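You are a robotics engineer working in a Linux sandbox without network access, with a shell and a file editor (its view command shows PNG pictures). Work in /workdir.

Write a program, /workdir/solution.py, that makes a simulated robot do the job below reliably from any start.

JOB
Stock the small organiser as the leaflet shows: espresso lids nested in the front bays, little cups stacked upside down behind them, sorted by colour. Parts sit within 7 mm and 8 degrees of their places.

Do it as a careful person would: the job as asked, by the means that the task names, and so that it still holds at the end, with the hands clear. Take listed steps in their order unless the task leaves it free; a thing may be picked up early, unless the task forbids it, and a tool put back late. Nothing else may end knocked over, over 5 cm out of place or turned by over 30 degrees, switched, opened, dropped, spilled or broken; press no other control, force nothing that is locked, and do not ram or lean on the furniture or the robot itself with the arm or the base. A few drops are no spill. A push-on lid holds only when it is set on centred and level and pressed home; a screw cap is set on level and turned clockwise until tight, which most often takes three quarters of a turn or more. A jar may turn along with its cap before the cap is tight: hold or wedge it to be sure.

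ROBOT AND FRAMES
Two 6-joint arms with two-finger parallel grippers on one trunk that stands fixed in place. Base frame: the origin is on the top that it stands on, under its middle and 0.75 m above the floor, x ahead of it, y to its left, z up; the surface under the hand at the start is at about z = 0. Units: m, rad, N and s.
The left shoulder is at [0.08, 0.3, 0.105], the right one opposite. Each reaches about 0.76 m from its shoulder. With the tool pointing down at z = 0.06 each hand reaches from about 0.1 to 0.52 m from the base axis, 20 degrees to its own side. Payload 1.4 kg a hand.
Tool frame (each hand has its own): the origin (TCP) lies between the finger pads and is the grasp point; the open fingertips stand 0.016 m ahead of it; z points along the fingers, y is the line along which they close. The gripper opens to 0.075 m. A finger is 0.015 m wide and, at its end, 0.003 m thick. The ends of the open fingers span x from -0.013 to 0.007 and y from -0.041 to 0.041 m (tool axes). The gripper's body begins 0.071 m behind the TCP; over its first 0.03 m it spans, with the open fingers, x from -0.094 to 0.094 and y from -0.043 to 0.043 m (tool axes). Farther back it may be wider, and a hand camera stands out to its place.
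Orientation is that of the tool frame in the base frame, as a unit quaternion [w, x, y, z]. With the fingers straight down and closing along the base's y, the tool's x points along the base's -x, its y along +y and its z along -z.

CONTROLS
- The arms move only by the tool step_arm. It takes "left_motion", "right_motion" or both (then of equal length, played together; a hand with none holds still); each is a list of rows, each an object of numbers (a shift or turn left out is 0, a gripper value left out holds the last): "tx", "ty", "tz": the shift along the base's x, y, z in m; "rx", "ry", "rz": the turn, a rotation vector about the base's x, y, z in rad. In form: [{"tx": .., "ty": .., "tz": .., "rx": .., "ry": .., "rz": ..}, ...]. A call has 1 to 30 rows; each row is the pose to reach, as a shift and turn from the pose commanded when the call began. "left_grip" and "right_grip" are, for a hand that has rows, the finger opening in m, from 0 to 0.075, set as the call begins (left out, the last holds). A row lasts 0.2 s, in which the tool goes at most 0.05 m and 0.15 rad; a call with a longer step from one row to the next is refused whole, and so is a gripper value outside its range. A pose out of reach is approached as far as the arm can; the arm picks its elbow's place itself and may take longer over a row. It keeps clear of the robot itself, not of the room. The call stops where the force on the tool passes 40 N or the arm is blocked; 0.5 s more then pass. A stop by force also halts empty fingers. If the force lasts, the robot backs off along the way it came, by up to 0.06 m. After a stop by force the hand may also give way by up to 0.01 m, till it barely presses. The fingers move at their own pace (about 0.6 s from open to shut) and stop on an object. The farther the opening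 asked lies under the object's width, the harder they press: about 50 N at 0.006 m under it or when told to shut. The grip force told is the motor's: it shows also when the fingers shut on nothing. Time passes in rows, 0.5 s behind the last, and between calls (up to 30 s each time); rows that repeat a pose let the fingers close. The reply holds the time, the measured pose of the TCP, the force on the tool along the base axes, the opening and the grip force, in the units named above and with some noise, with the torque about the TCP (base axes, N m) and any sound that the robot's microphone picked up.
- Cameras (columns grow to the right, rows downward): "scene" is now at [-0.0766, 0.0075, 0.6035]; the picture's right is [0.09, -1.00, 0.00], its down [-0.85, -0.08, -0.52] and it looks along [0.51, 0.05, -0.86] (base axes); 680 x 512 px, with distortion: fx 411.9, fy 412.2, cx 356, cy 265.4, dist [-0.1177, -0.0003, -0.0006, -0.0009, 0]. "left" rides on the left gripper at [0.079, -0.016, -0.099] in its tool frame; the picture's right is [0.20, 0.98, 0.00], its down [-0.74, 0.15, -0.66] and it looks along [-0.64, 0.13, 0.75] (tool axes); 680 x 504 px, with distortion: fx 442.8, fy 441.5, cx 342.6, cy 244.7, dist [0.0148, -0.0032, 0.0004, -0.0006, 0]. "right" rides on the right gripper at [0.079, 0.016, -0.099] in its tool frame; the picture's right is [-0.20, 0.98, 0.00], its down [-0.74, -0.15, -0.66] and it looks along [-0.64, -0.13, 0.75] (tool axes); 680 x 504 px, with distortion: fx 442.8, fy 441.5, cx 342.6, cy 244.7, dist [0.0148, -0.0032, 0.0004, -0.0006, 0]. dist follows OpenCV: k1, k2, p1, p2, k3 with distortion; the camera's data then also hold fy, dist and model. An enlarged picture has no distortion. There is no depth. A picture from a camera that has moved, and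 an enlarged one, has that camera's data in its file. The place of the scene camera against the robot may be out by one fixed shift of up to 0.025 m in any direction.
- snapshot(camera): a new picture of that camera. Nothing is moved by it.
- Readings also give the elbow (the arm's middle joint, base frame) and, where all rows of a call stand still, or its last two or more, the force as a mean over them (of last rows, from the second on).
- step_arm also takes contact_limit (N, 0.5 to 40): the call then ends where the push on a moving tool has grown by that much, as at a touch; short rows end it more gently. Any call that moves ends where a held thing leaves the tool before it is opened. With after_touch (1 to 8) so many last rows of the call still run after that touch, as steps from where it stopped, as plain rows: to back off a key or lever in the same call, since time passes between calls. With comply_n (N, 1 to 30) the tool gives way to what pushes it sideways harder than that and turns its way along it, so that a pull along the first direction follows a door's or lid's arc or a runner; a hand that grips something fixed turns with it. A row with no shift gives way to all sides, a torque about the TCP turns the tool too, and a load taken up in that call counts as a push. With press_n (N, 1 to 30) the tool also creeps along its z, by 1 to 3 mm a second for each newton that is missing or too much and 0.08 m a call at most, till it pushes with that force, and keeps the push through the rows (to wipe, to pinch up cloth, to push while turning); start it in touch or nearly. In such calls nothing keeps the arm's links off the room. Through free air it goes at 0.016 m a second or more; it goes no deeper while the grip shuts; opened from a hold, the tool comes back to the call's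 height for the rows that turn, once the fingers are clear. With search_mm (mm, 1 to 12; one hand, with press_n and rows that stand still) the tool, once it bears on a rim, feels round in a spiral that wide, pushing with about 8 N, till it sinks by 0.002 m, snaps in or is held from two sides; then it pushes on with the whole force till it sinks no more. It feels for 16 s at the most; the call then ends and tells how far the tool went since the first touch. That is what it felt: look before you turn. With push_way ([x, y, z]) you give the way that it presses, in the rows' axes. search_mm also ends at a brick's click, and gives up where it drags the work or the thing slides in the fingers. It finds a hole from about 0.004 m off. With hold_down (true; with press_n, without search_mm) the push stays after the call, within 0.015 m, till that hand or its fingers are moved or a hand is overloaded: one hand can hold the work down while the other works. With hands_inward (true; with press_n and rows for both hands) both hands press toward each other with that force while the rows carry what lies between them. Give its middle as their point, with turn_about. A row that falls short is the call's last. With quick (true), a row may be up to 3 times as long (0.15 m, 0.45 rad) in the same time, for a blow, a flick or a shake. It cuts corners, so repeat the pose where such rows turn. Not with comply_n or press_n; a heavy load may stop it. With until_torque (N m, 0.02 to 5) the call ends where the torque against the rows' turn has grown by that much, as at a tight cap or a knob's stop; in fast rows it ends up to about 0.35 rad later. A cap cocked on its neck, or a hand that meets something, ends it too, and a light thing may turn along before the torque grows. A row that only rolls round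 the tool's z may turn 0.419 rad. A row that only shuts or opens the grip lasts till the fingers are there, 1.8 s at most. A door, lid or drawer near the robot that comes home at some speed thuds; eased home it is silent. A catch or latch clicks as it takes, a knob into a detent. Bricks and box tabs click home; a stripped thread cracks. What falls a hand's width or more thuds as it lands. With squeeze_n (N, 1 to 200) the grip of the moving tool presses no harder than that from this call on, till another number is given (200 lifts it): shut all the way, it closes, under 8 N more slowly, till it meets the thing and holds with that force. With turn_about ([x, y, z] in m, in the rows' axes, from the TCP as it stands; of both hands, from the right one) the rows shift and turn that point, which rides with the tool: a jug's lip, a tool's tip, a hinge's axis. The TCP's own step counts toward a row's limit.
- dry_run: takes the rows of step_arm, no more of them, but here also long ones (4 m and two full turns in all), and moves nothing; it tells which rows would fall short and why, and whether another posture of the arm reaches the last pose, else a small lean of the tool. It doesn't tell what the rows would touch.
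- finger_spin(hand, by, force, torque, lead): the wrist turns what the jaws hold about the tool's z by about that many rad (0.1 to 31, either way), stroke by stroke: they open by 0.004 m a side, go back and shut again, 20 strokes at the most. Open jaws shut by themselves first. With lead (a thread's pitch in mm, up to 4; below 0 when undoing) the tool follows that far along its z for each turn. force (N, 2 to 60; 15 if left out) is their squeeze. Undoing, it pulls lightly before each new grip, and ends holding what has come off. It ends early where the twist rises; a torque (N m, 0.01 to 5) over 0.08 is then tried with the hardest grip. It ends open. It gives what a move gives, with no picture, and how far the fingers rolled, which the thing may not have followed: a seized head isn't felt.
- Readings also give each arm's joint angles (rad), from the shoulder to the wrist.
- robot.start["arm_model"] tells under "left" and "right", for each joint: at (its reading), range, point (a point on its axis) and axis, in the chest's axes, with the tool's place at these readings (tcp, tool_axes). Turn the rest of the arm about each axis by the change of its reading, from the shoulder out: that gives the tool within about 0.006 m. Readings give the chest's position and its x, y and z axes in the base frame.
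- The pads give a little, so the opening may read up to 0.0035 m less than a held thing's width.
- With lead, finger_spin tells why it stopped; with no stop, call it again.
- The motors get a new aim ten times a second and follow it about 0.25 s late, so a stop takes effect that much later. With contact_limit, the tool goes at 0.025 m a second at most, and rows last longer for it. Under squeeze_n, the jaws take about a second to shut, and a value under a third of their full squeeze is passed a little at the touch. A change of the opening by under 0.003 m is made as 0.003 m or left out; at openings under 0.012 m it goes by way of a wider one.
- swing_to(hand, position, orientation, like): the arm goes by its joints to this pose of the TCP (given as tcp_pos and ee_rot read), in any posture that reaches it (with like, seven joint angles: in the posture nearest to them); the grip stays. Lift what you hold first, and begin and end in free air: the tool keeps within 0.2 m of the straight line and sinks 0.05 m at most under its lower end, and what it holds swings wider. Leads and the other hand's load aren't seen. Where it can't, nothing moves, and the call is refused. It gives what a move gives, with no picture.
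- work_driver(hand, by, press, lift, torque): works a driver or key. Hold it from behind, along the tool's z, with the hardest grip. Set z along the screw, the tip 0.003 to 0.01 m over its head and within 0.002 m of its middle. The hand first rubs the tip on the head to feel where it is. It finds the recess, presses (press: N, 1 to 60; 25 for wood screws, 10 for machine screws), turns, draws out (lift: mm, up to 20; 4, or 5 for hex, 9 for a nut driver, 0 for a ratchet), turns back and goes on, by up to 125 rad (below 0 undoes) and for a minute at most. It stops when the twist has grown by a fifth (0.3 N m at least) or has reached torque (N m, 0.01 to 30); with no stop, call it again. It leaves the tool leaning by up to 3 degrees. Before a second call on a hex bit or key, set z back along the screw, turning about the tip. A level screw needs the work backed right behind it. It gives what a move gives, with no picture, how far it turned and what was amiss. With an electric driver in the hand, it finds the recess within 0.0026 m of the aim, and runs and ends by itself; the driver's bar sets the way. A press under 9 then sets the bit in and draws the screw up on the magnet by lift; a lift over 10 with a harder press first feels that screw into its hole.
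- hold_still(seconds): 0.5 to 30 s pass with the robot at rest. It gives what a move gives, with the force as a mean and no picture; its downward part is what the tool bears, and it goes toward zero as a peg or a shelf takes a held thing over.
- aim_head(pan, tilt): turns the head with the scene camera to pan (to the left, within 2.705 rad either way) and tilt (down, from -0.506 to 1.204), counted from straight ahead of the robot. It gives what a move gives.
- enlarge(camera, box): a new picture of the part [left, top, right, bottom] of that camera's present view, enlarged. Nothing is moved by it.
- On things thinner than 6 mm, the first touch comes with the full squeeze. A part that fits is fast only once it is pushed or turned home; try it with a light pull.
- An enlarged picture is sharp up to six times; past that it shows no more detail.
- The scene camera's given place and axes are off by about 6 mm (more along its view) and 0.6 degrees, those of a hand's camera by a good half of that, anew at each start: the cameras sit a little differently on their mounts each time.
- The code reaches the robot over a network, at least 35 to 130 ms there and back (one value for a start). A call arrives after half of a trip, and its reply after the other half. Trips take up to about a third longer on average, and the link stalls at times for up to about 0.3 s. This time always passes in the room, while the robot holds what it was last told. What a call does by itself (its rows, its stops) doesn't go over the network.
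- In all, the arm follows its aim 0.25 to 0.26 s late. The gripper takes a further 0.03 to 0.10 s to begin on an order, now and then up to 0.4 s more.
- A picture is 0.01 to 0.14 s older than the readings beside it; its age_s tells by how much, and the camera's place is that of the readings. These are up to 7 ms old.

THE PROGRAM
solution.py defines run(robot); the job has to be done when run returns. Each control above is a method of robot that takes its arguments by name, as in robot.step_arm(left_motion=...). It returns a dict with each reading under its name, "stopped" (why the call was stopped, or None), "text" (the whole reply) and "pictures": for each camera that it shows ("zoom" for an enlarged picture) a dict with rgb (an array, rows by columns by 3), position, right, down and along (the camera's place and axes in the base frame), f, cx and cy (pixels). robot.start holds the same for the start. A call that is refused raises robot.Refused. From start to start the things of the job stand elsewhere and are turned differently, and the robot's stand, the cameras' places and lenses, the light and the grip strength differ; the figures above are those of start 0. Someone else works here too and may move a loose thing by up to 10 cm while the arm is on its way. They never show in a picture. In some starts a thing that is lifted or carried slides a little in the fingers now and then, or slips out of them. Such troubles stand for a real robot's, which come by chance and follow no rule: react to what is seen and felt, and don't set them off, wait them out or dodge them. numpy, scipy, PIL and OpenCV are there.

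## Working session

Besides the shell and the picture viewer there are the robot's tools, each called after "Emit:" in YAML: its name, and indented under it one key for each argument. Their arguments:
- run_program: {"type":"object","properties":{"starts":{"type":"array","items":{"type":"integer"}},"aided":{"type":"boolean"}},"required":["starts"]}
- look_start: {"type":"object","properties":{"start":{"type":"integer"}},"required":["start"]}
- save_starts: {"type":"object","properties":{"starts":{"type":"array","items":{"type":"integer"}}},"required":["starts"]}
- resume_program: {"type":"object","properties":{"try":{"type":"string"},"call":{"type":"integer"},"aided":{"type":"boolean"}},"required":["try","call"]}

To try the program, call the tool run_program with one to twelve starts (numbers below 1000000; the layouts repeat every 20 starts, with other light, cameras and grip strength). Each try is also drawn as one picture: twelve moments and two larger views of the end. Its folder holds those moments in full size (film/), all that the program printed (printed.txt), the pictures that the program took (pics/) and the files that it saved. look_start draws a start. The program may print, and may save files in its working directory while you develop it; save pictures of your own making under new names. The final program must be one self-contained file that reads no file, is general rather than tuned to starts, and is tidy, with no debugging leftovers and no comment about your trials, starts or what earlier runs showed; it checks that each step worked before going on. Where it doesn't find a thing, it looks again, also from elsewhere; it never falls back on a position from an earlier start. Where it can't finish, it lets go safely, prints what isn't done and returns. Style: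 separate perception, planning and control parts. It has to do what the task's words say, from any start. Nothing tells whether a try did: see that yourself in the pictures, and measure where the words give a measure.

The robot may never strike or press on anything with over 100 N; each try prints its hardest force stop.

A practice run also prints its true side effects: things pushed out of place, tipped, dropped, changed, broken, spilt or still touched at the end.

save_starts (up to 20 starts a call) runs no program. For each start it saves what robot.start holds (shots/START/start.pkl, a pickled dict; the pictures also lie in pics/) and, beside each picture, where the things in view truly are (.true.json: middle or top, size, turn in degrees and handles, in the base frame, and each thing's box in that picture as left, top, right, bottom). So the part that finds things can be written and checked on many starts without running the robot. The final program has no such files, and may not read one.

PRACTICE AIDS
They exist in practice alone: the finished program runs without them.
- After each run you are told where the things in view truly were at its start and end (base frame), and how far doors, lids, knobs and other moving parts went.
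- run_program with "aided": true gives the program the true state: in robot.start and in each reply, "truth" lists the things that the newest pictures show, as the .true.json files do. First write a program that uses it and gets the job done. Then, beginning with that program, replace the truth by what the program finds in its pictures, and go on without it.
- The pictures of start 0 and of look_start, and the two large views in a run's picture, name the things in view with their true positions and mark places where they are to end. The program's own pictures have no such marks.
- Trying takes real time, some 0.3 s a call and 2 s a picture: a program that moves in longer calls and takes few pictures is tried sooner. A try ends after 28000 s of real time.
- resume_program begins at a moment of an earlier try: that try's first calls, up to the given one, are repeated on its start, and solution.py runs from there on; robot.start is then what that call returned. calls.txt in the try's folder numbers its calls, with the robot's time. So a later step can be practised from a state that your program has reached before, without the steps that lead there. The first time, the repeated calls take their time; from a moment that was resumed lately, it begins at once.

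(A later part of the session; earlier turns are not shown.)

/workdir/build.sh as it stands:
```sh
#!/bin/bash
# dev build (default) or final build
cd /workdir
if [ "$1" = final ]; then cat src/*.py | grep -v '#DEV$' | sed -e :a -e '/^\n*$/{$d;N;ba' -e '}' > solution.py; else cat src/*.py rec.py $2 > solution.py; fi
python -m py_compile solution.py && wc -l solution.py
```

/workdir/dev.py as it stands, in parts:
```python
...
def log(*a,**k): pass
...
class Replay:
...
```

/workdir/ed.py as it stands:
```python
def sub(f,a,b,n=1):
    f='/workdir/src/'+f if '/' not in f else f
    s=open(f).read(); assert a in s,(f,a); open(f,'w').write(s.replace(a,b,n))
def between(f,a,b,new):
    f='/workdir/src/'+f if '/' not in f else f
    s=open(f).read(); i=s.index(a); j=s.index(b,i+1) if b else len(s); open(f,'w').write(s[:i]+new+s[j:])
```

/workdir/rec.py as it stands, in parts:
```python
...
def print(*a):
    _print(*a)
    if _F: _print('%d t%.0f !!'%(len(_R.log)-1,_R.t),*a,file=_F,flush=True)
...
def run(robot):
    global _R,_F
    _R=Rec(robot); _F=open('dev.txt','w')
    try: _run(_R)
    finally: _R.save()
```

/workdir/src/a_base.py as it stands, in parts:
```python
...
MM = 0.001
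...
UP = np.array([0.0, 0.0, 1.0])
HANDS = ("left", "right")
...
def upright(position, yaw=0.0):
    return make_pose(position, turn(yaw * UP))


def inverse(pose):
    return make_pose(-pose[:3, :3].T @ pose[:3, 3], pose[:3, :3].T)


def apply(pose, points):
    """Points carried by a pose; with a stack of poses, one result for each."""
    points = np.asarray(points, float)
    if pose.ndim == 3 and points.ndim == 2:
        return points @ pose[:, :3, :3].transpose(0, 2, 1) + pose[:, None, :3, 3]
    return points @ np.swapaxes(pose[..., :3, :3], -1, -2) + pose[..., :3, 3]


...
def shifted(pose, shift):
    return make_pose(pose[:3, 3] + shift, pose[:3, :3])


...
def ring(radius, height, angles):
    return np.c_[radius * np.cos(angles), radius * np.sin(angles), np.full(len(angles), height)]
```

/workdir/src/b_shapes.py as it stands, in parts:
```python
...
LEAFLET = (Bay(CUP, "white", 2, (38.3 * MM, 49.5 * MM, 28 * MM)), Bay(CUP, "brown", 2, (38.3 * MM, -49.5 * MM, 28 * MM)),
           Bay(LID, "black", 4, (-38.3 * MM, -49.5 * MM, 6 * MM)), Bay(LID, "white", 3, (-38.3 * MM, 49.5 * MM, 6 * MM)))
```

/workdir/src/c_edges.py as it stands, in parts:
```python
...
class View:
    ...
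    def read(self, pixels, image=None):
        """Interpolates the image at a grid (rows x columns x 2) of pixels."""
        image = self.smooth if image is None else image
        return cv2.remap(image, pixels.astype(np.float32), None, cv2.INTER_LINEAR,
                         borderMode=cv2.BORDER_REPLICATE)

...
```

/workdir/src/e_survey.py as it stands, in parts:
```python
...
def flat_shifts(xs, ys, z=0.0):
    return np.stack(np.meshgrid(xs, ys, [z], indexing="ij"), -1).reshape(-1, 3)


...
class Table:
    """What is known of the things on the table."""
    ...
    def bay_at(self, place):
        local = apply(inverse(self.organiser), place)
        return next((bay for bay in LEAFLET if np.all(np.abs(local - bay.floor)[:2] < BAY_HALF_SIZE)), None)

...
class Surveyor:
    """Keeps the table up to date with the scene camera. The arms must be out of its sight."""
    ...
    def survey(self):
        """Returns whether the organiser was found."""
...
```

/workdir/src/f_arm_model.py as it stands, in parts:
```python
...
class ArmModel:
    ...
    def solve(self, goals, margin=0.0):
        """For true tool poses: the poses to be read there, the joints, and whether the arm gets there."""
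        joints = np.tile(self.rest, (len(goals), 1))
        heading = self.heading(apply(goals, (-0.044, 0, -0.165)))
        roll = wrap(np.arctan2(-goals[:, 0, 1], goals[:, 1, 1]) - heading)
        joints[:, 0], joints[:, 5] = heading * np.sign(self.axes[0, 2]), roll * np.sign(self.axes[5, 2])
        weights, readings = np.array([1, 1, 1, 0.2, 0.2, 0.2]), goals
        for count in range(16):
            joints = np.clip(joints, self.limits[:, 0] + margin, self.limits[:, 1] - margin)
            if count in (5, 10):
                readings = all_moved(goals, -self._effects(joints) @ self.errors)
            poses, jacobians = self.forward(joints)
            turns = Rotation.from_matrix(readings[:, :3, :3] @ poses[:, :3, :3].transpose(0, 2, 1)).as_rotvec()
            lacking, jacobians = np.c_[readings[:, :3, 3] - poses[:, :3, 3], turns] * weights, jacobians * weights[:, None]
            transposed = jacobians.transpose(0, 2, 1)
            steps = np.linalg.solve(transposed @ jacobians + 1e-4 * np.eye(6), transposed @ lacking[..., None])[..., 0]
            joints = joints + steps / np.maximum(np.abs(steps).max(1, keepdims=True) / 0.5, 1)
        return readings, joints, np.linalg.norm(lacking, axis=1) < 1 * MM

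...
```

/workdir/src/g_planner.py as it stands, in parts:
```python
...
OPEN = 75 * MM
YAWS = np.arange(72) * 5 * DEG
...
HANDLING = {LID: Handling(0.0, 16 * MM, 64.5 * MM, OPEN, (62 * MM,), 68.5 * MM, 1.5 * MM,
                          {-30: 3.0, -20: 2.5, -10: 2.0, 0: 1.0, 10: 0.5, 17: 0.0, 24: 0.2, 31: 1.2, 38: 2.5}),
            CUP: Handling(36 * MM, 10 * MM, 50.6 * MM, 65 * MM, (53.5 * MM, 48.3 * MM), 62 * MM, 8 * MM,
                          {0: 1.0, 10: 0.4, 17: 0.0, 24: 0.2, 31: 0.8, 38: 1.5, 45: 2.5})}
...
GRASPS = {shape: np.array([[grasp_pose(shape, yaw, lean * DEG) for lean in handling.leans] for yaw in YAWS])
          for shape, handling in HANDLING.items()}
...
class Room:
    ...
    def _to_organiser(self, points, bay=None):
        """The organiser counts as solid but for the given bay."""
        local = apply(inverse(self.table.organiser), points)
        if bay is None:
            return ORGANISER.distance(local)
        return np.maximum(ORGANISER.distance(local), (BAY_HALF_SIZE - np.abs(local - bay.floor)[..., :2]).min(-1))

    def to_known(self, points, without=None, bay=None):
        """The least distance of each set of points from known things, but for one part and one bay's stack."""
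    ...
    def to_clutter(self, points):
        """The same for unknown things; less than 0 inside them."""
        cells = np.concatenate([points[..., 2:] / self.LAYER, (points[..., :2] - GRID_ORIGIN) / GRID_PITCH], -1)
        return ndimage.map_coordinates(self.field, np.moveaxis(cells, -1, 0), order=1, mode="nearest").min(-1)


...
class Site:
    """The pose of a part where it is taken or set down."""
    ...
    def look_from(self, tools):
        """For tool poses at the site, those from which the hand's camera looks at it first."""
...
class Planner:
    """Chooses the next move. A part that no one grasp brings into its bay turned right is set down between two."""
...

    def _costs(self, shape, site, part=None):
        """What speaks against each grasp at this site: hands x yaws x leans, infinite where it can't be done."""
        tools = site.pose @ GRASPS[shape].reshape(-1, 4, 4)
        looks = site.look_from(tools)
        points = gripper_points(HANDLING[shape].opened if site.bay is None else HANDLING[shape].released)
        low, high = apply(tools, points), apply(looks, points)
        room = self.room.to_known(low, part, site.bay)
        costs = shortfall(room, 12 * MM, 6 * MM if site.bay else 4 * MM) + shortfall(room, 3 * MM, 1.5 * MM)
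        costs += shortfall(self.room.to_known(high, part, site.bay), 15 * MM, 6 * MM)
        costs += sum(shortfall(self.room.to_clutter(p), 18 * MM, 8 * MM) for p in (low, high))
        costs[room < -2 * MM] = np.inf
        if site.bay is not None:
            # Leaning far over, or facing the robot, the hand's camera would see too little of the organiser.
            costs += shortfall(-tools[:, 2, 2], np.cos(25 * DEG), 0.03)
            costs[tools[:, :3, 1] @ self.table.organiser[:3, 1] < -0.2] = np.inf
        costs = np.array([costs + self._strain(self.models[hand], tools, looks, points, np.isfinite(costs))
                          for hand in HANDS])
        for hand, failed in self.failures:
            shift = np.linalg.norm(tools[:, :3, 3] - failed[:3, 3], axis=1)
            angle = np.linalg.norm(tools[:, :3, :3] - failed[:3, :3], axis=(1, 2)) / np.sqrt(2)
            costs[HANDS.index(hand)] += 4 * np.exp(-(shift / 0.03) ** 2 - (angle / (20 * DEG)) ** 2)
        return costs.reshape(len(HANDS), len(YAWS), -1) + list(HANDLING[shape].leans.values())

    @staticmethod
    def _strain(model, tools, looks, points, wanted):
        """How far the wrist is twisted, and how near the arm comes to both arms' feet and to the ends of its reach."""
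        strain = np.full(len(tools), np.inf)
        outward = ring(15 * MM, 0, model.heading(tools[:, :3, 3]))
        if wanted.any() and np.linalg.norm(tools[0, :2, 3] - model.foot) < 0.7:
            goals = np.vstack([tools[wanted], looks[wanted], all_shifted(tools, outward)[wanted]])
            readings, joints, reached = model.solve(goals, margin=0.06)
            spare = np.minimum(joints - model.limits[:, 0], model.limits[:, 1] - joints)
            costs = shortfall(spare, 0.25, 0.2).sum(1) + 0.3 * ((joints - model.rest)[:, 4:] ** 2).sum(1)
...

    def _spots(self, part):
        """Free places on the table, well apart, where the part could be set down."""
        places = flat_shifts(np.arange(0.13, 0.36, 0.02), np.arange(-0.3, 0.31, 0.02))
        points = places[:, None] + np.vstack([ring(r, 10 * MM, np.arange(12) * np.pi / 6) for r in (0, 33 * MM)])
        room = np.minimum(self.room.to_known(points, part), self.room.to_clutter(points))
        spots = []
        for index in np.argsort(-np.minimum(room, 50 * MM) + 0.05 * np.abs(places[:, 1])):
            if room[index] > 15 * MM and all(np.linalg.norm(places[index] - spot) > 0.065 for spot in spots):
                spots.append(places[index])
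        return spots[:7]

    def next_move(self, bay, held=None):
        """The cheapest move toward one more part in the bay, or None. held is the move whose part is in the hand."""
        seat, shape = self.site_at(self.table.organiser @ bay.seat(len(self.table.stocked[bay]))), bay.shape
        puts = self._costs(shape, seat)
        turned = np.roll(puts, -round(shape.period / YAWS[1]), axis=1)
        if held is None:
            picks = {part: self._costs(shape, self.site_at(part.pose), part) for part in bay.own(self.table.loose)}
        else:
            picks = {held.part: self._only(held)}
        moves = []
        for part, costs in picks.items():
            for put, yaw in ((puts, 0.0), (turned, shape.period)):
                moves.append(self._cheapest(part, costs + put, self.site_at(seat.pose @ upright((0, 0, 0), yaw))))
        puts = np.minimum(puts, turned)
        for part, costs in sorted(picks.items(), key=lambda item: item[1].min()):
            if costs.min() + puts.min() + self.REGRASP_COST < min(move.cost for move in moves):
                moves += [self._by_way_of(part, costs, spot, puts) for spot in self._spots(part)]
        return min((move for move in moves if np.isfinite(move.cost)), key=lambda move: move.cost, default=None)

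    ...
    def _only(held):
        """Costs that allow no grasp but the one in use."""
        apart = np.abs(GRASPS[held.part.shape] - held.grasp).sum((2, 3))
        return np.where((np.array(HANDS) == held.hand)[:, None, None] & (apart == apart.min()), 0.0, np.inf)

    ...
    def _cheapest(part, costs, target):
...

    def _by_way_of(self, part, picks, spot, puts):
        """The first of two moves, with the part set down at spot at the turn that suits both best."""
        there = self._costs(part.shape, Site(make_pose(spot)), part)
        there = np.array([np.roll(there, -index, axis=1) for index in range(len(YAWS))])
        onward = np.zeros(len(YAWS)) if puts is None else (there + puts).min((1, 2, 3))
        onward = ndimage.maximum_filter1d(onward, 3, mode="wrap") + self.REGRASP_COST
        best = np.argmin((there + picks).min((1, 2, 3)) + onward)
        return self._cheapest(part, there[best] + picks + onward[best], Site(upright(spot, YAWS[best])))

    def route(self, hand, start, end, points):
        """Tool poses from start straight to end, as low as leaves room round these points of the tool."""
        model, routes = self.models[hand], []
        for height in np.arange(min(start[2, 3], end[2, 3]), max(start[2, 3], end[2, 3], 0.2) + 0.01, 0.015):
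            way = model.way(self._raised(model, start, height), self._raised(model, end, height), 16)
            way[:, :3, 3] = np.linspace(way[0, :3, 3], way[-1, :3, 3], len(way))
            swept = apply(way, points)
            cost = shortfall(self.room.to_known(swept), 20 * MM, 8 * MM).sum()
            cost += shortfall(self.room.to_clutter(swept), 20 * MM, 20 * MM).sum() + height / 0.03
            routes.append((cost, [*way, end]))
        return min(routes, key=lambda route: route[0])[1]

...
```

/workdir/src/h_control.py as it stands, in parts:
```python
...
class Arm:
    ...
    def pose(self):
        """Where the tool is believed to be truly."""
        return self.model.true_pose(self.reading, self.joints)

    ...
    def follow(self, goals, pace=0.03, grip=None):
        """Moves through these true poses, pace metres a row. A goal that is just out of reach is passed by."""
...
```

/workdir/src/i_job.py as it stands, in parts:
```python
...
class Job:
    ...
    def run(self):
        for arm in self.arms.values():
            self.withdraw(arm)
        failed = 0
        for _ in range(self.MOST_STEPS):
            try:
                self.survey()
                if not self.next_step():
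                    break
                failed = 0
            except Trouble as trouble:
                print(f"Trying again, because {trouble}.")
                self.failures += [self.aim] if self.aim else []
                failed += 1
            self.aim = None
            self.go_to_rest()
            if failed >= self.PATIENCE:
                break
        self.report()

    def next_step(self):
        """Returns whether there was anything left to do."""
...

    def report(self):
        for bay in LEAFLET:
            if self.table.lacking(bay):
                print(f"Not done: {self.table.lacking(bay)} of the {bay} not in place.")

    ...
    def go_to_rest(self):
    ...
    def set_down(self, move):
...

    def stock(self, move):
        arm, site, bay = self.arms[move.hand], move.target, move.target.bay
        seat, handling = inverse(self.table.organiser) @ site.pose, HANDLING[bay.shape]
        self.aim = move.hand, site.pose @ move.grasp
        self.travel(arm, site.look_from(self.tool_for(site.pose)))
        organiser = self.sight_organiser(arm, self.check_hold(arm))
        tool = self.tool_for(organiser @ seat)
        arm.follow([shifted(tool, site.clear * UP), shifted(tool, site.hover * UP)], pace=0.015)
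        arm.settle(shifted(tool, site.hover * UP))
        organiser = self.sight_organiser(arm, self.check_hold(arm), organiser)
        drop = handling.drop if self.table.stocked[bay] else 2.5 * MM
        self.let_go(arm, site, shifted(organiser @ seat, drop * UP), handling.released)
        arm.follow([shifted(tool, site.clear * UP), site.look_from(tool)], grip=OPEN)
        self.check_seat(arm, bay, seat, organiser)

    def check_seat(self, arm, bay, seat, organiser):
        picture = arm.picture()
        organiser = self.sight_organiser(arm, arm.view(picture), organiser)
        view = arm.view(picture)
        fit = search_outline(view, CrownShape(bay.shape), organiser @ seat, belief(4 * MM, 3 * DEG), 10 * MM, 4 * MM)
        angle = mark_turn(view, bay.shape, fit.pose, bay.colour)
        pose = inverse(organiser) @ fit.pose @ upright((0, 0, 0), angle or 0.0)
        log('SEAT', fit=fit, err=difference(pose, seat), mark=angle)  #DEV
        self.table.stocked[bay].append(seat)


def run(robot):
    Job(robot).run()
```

```bash
cd /workdir; grep -c BAY runs/01[456]*/dev.txt; grep -h ' BAY s\|insp' runs/01[56]*/dev.txt | head; tail -5 runs/015*/dev.txt runs/016*/dev.txt; cat dev.py | head -60; sed -n 1,60p runs/014_start29/dev.txt
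```

```text
runs/014_start0/dev.txt:12
runs/014_start21/dev.txt:10
runs/014_start29/dev.txt:12
runs/014_start33/dev.txt:15
runs/015_start0/dev.txt:0
runs/016_start21/dev.txt:0
import pickle, json, sys, glob, os, dataclasses
exec(''.join(open(f).read() for f in sorted(glob.glob('/workdir/src/*.py'))))
def log(*a,**k): pass
from PIL import Image
from scipy.optimize import least_squares
np.set_printoptions(precision=2,suppress=True,linewidth=170)
def loadlog(d): return {n:e for n,e in pickle.load(open(f'/workdir/runs/{d}/log.pkl','rb')) if 'pic' in e}
def toolpose(e,h):
    q=e[h+'_ee_rot']; return make_pose(e[h+'_tcp_pos'],Rotation.from_quat([q[1],q[2],q[3],q[0]]).as_matrix())
def draw(view,items,gamma=0.7,scale=1):
    im=(255*(view.rgb/255)**gamma).astype(np.uint8)
    im[view.open==0]=(im[view.open==0]*0.6+np.array([0,0,70])).astype(np.uint8)
    im=cv2.resize(im,None,fx=scale,fy=scale,interpolation=cv2.INTER_CUBIC)
    for it in items:
        shape,pose=it[:2]; col=it[2] if len(it)>2 else (255,0,0)
        _,px,_=outline_in(view,shape,pose)
        for p in px:
            if np.abs(p).max()<3000: cv2.circle(im,tuple(np.rint(((p+0.5)*scale-0.5)*16).astype(int)),14,col,-1,cv2.LINE_AA,4)
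    return im
def sheet(ims,out='/workdir/v/a.png',cols=3,scale=1.0):
    ims=[cv2.resize(i,None,fx=scale,fy=scale,interpolation=cv2.INTER_AREA) if scale!=1 else i for i in ims]
    w=max(i.shape[1] for i in ims); h=max(i.shape[0] for i in ims)
    M=np.zeros((h*((len(ims)+cols-1)//cols),w*cols,3),np.uint8)
    for k,i in enumerate(ims): M[(k//cols)*h:(k//cols)*h+i.shape[0],(k%cols)*w:(k%cols)*w+i.shape[1]]=i
    Image.fromarray(M).save(out)
def label(im,t,at=(5,20),s=0.55):
    cv2.putText(im,t,at,0,s,(0,0,0),3); cv2.putText(im,t,at,0,s,(255,255,0),1); return im
def mmdeg(d): return np.r_[d[:3]/MM,d[3:]/DEG]
def nominal(h):
    s=1 if h=='right' else -1
    R=np.array([[-s*0.2030,0.9792,0],[-0.7384,-s*0.1531,-0.6569],[-0.6432,-s*0.1334,0.7540]]).T
    return make_pose([0.079,s*0.0162,-0.0996],Rotation.from_matrix(R).as_matrix())
U=np.array([MM,MM,MM,DEG,DEG,DEG])
def shapefit(items,mk,v,vsig,iters=4,reach=3):
    """items: [view,arg,key,pose,prior,sig]; joint GN on shape + pose per key"""
    v0=v.copy(); keys=sorted({i[2] for i in items}); poses={i[2]:i[3] for i in items}; pri={i[2]:(i[4],i[5]) for i in items}
    n=len(v)
    for it in range(iters):
        N=n+6*len(keys); H=np.zeros((N,N)); g=np.zeros(N); rs=[]
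        for view,arg,key,*_ in items:
            pose=poses[key]; pts,px,nr=outline_in(view,mk(v,arg),pose)
            off,stg=edges_across(view,px,nr,reach); w=stg*np.exp(-0.5*(off/(reach*0.6))**2); k=w.argmax(1); ar=np.arange(len(k))
            r=off[ar,k]; W=((w.max(1)>0.3)&view.shows(px))/(1+(r/1.0)**2)/4
            J=np.zeros((len(r),N))
            for j in range(n):
                for e in (1e-3,-1e-3,1e-5):
                    v2=v.copy(); v2[j]+=e; p2=outline_in(view,mk(v2,arg),pose)[1]
                    if p2.shape==px.shape and np.abs(p2-px).max()<1: J[:,j]=((p2-px)*nr).sum(1)/e; break
            o=n+6*keys.index(key)
            for j in range(6):
                d=np.zeros(6); d[j]=1e-3*U[j]
                J[:,o+j]=((view.project(apply(moved(pose,d)@inverse(pose),pts))-px)*nr).sum(1)/1e-3
            H+=J.T@(J*W[:,None]); g+=J.T@(W*r); rs.append(r[W>0])
        H[:n,:n]+=np.diag(1/vsig**2); g[:n]+=(v0-v)/vsig**2
        for k in keys:
            o=n+6*keys.index(k); s=np.array(pri[k][1]); H[o:o+6,o:o+6]+=np.diag(1/s**2); g[o:o+6]+=mmdeg(difference(pri[k][0],poses[k]))/s**2
        d=np.linalg.solve(H,g); v=v+d[:n]
        for k in keys: o=n+6*keys.index(k); poses[k]=moved(poses[k],d[o:o+6]*U)
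    print(v,'+-',np.sqrt(np.diag(np.linalg.inv(H))[:n]),'res',np.median(np.abs(np.concatenate(rs))),len(np.concatenate(rs)))
    return v,poses
0 t0 mount s0.81 v1.00 [-0.3 -2.6  3.  -0.  -0.   0.1]
2 t6 mount s0.86 v1.00 [-3.1 -1.4  2.  -0.   0.   0. ]
11 t13 survey org [321.5 -71.1] 0.2 loose 11 all True
14 t29 locate s0.79 v0.87 [  6.8  11.7 -11.3   4.7   3.3  -7.3] {'again': False}
16 t32 locate s0.67 v0.85 [-2.2  0.9 -2.   0.   0.4 -0.5] {'again': False}
18 t38 survey org [321.5 -71.1] 0.2 loose 11 all True
19 t38 survey org [321.5 -71.1] 0.2 loose 11 all True
21 t44 locate s0.75 v0.78 [  9.5 -17.1 -11.1  -2.1   3.    0.4] {'again': False}
23 t47 locate s0.70 v0.83 [-4.3  2.2 -0.8 -0.4  0.7  0.4] {'again': False}
25 t53 survey org [321.5 -71.1] 0.2 loose 11 all True
26 t53 survey org [321.5 -71.1] 0.2 loose 11 all True
26 t53 MOVE white cup at (0.439, -0.234) right lean 17 yaw 1 -> 25 BAY cost 0.0
29 t63 locate s0.78 v1.00 [ 4.8 -2.4 -0.2 -0.4 -0.4 -0. ] {'again': False}
29 t63 mark mark 2
31 t64 locate s0.78 v0.92 [-1.3  1.5  2.5  0.2  0.3  0. ] {'again': True}
31 t64 mark mark -1
32 t66 down [ -2.5   0.8 -10.8   0.    0.4  -0.1] gap 65.0/0.1 Fz 0.1
33 t67 down [-1.   0.6  1.7  0.  -0.2 -0. ] gap 65.0/0.0 Fz 0.6
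35 t69 grip [-0.3  0.9  2.7  0.  -0.2 -0. ] gap 48.3/1.8 Fz -0.5
36 t70 STOP gap 48.3/1.6 Fz -0.8 {'stop': 'stopped in row 1 (right hand): the held thing left the tool; the commanded pose is now the measured one'}
38 t71 held s0.80 v0.76 [ 2.  -1.7  0.1 -1.  -1.2  0.3] gap 48.3/1.8 Fz -0.5 mark -1
40 t74 held s0.74 v0.76 [-0.8 -0.3  0.8 -0.  -0.1 -1.2] gap 48.3/1.3 Fz 0.2 mark -2
40 t74 locate s0.72 v0.36 [-0.4  0.1  2.1 -0.1 -0.  -0.1] {'again': False}
43 t78 held s0.80 v0.75 [ 0.2  0.1 -0.1  0.   0.   0.2] gap 48.3/2.0 Fz -0.1 mark -1
43 t78 locate s0.87 v0.26 [ 0.7 -0.4  1.1  0.1  0.  -0.2] {'again': True}
44 t79 down [ -0.3   0.3 -19.7   0.2  -0.2  -0.3] gap 48.3/1.5 Fz -0.7
45 t80 down [ 0.2  0.  -5.4 -0.  -0.  -0.1] gap 48.3/1.3 Fz -0.1
46 t81 down [-0.5  0.  -2.1 -0.2  0.1  0. ] gap 48.3/1.8 Fz 0.1
47 t82 down+ [ 0.  -0.2  0.1 -0.  -0.  -0.1] gap 48.3/1.5 Fz -0.5
48 t83 open [-0.4  0.2  0.2 -0.2 -0.   0. ] gap 62.3/0.0 Fz -0.3
51 t86 locate s0.62 v0.63 [-0.7  1.4 -0.8  0.3  0.   0.3] {'again': True}
51 t86 SEAT s0.87 v1.00 [-1.1 -0.7  0.5  0.4 -0.6  1. ] mark 1
53 t91 survey org [321.5 -71.1] 0.2 loose 10 all True 
      TRUE cup [-1.3 -0.5] z 28 yaw 1 tilt 0
53 t91 MOVE white cup at (0.427, 0.188) left lean 31 yaw 51 -> 5 BAY cost 2.9
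56 t101 locate s0.77 v1.00 [-3.4  3.5 -0.5  0.2  0.7  0. ] {'again': False}
56 t101 mark mark 0
59 t103 locate s0.71 v0.75 [-1.2 -3.7 -0.6  0.1  0.3  0. ] {'again': True}
59 t103 mark mark -1
60 t105 down [-0.1  0.2 -7.2  0.1  0.   0. ] gap 65.0/0.0 Fz 1.2
61 t106 down [-0.6  0.5 -5.1  0.2  0.2  0.1] gap 65.0/0.1 Fz 2.9
62 t107 down+ [-0.1  1.3 -3.5  0.2  0.2  0.3] gap 65.0/0.0 Fz 3.3
64 t109 STOP gap 48.1/1.0 Fz 0.8 {'stop': 'stopped in row 1 (left hand): the held thing left the tool; the commanded pose is now the measured one'}
65 t110 grip [-0.3  1.6  2.7 -0.  -0.3  0.3] gap 48.1/1.6 Fz 0.0
67 t111 held s0.70 v0.81 [ 2.1  0.9  0.2  0.4 -1.  -0.5] gap 48.1/1.2 Fz -0.9 mark 1
69 t115 held s0.80 v0.80 [-0.8 -0.2  0.5 -0.2 -0.  -0.8] gap 48.1/1.3 Fz 1.1 mark -1
69 t115 locate s0.71 v0.29 [12.   3.2  4.4  0.9 -0.3  0.2] {'again': False}
73 t119 held s0.72 v0.81 [ 0.5  0.2 -1.1 -0.   1.4  0.5] gap 48.1/1.4 Fz -0.1 mark 1
73 t119 locate s0.37 v0.15 [ 1.  -2.6 -0.8 -0.6  0.1  0.2] {'again': True}
73 t119 !! Trying again, because the organiser is not where it was.
74 t119 held s0.72 v0.81 [ 0.   0.  -0.   0.  -0.   0.7] gap 48.1/1.4 Fz -0.1 mark 1
77 t126 survey org [321.5 -71.1] 0.2 loose 9 all True 
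      TRUE cup [-1.3 -0.5] z 28 yaw 1 tilt 0 
      TRUE TIPPED {'name': 'little paper cup', 'centre': [0.131, 0.474, 0.13], 'size': [0.062, 0.062, 0.062], 'yaw': -24.0, 'tilt': 21, 'foot_top_z': [0.088, 0.172]}
77 t126 MOVE white cup at (0.427, 0.188) left lean 31 yaw 50 -> -85 [130.   0.] cost 4.2
80 t142 held s0.71 v0.81 [ 0.4 -1.6 -0.3 -1.7 -0.8 -0.6] gap 48.1/1.8 Fz 0.9 mark -1
81 t143 down [ 0.8  0.4 -7.9  0.3  0.3  0.4] gap 48.3/1.4 Fz 0.6
82 t144 down [ 0.6 -0.1 -0.6 -0.2 -0.2 -0.1] gap 48.3/1.9 Fz 0.5
83 t145 open [ 0.3  0.3 -0.8 -0.1 -0.1  0.1] gap 65.2/0.1 Fz 0.3
88 t153 survey org [321.5 -71.1] 0.2 loose 10 all True tail: option used in invalid context -- 5
```

```bash
cd /workdir; export OMP_NUM_THREADS=1; cat > t26.py <<'E'
from dev import *
exec(open('rec.py').read())
import cProfile,pstats
r=Replay.__new__(Replay)
r.rec=pickle.load(open('runs/008_start1/log.pkl','rb')); r.start=r.rec[0][2]; r.k=4
t=Table(); s=Surveyor(r,t); s.survey()
models={h:Arm(r,h).model for h in HANDS}
def f():
    P=Planner(t,models,[]); m=P.next_move(LEAFLET[2]); print(m.part,m.hand,m.cost,m.target.pose[:2,3])
cProfile.run('f()','/tmp/p'); pstats.Stats('/tmp/p').sort_stats('cumtime').print_stats(22)
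E
python t26.py | cut -c1-150
```

```text
black lid at (0.182, 0.179) left 9.629512157325273 [ 0.1 -0.1]
Sun Dec 27 14:42:44 2026    /tmp/p

         262832 function calls (262666 primitive calls) in 21.036 seconds

   Ordered by: cumulative time
   List reduced from 265 to 22 due to restriction <22>

   ncalls  tottime  percall  cumtime  percall filename:lineno(function)
        1    0.000    0.000   21.036   21.036 {built-in method builtins.exec}
        1    0.005    0.005   21.036   21.036 <string>:1(<module>)
        1    0.000    0.000   21.031   21.031 /workdir/t26.py:8(f)
        1    0.001    0.001   20.874   20.874 <string>:1219(next_move)
       14    0.010    0.001   20.757    1.483 <string>:1168(_costs)
        9    0.020    0.002   13.542    1.505 <string>:1254(_by_way_of)
       28    0.504    0.018   10.650    0.380 <string>:1191(_strain)
       28    2.157    0.077    8.919    0.319 <string>:982(solve)
       30    0.467    0.016    8.150    0.272 <string>:1105(to_known)
      504    3.910    0.008    5.012    0.010 <string>:945(forward)
     3140    3.609    0.001    3.609    0.001 {method 'reduce' of 'numpy.ufunc' objects}
      425    2.686    0.006    2.692    0.006 <string>:49(apply)
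      180    1.282    0.007    2.096    0.012 <string>:143(distance)
       30    0.290    0.010    1.683    0.056 <string>:1115(to_clutter)
       14    0.000    0.000    1.680    0.120 {built-in method builtins.sum}
       42    0.001    0.000    1.680    0.040 <string>:1177(<genexpr>)
       31    0.468    0.015    1.564    0.050 <string>:248(distance)
       30    1.368    0.046    1.368    0.046 {built-in method scipy.ndimage._nd_image.geometric_transform}
      196    0.003    0.000    0.790    0.004 {method 'min' of 'numpy.ndarray' objects}
```

```bash
cd /workdir; export OMP_NUM_THREADS=1; cat > e.py <<'E'
from ed import *
sub('g_planner.py','''    def _costs(self, shape, site, part=None):
        """What speaks against each grasp at this site: hands x yaws x leans, infinite where it can't be done."""
        tools = site.pose @ GRASPS[shape].reshape(-1, 4, 4)
''','''    def _costs(self, shape, site, part=None, every=1):
        """What speaks against each grasp at this site: hands x yaws x leans, infinite where it can't be done.

        Where only every so many yaws are worked out, those between count as their worse neighbour.
        """
        tools = site.pose @ GRASPS[shape][::every].reshape(-1, 4, 4)
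''')
sub('g_planner.py','''        low, high = apply(tools, points), apply(looks, points)
''','''        low, high = np.float32(apply(tools, points)), np.float32(apply(looks, points))
''')
sub('g_planner.py','''        return costs.reshape(len(HANDS), len(YAWS), -1) + list(HANDLING[shape].leans.values())
''','''        costs = costs.reshape(len(HANDS), len(YAWS) // every, -1) + list(HANDLING[shape].leans.values())
        costs = np.repeat(costs, every, axis=1)
        return np.maximum(costs, np.roll(costs, 1 - every, axis=1))
''')
between('g_planner.py','    def _spots(self, part):','    def next_move','''    def _stages(self, shape):
        """Free places on the table, well apart, where a part could be set down: their poses and grasp costs."""
        places = flat_shifts(np.arange(0.13, 0.36, 0.02), np.arange(-0.3, 0.31, 0.02))
        points = places[:, None] + np.vstack([ring(r, 10 * MM, np.arange(12) * np.pi / 6) for r in (0, 33 * MM)])
        room = np.minimum(self.room.to_known(points), self.room.to_clutter(points))
        spots = []
        for index in np.argsort(-np.minimum(room, 50 * MM) + 0.05 * np.abs(places[:, 1])):
            if room[index] > 15 * MM and all(np.linalg.norm(places[index] - spot) > 0.065 for spot in spots):
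                spots.append(places[index])
        return [(pose, self._costs(shape, Site(pose), every=3)) for pose in map(make_pose, spots[:7])]

''')
between('g_planner.py','        puts = np.minimum(puts, turned)','    @staticmethod\n    def _only','''        puts, stages = np.minimum(puts, turned), []
        for part, costs in sorted(picks.items(), key=lambda item: item[1].min()):
            if costs.min() + puts.min() + self.REGRASP_COST < min(move.cost for move in moves):
                stages = stages or self._stages(shape)
                on_the_spot = [(part.pose, costs)] if held is None and not self.table.bay_at(part.place) else []
                moves += [self._by_way_of(part, costs, stage, puts) for stage in stages + on_the_spot]
        return self._best(moves)

    def setting_down(self, held):
        """The cheapest move that just frees the hand, or None."""
        return self._best(self._by_way_of(held.part, self._only(held), stage) for stage in self._stages(held.part.shape))

    @staticmethod
    def _best(moves):
        return min((move for move in moves if np.isfinite(move.cost)), key=lambda move: move.cost, default=None)

''')
between('g_planner.py','    def _by_way_of','    def route','''    def _by_way_of(self, part, picks, stage, puts=None):
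        """The first of two moves, with the part set down on the stage at the turn that suits both best."""
        pose, there = stage
        there = np.array([np.roll(there, -index, axis=1) for index in range(len(YAWS))])
        onward = np.zeros(len(YAWS)) if puts is None else (there + puts).min((1, 2, 3))
        onward = ndimage.maximum_filter1d(onward, 3, mode="wrap") + self.REGRASP_COST
        best = np.argmin((there + picks).min((1, 2, 3)) + onward)
        return self._cheapest(part, there[best] + picks + onward[best], Site(pose @ upright((0, 0, 0), YAWS[best])))

''')
sub('g_planner.py','''        local = apply(inverse(self.table.organiser), points)
        if bay is None:''','''        local = apply(inverse(self.table.organiser), points)
        if bay is None:''')
sub('a_base.py','''    points = np.asarray(points, float)
    if pose.ndim == 3''','''    points = np.asarray(points, float)
    if pose.ndim == 3''')
sub('g_planner.py','np.float32(apply(tools, points)), np.float32(apply(looks, points))','apply(tools, points), apply(looks, points)')
sub('f_arm_model.py','range(16):','range(13):')
sub('f_arm_model.py','count in (5, 10)','count in (5, 9)')
between('i_job.py','        arm.follow([shifted(tool, site.clear * UP), site.look_from(tool)], grip=OPEN)','def run(robot)','''        self.table.stocked[bay].append(seat)
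        arm.follow([shifted(tool, site.clear * UP)], grip=OPEN)


''')
sub('i_job.py','''                break
        self.report()
''','''                break
        self.free_hand()
        self.report()
''')
sub('i_job.py','''    def report(self):
''','''    def free_hand(self):
        """Sets down whatever is still held."""
        for _ in range(3):
            move = self.held and self.planner.setting_down(self.held)
            if move is None:
                return
            try:
                self.set_down(move)
            except Trouble as trouble:
                print(f"The {self.held or move.part} was not set down as planned, because {trouble}.")
                self.failures.append(self.aim)
            self.go_to_rest()

    def report(self):
''')
sub('i_job.py','''print(f"The {self.held or move.part} was not set down as planned, because {trouble}.")''','''print(f"Setting down again, because {trouble}.")''')
E
python e.py; python t26.py | cut -c1-150 | head -20
```

```text
black lid at (0.182, 0.179) left 9.716774365990224 [ 0.1 -0.1]
Sun Dec 27 14:44:00 2026    /tmp/p

         150022 function calls (149900 primitive calls) in 8.053 seconds

   Ordered by: cumulative time
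   List reduced from 268 to 22 due to restriction <22>

   ncalls  tottime  percall  cumtime  percall filename:lineno(function)
        1    0.000    0.000    8.053    8.053 {built-in method builtins.exec}
        1    0.003    0.003    8.053    8.053 <string>:1(<module>)
        1    0.000    0.000    8.049    8.049 /workdir/t26.py:8(f)
        1    0.001    0.001    7.921    7.921 <string>:1224(next_move)
        9    0.006    0.001    7.846    0.872 <string>:1168(_costs)
       18    0.198    0.011    3.573    0.198 <string>:1196(_strain)
       19    0.199    0.010    3.499    0.184 <string>:1105(to_known)
       18    0.669    0.037    2.897    0.161 <string>:982(solve)
        1    0.001    0.001    1.800    1.800 <string>:1213(_stages)
      270    1.257    0.005    1.658    0.006 <string>:945(forward)
     1800    1.514    0.001    1.514    0.001 {method 'reduce' of 'numpy.ufunc' objects}
```

```bash
cd /workdir; ./build.sh
```

```text
1759 solution.py
```

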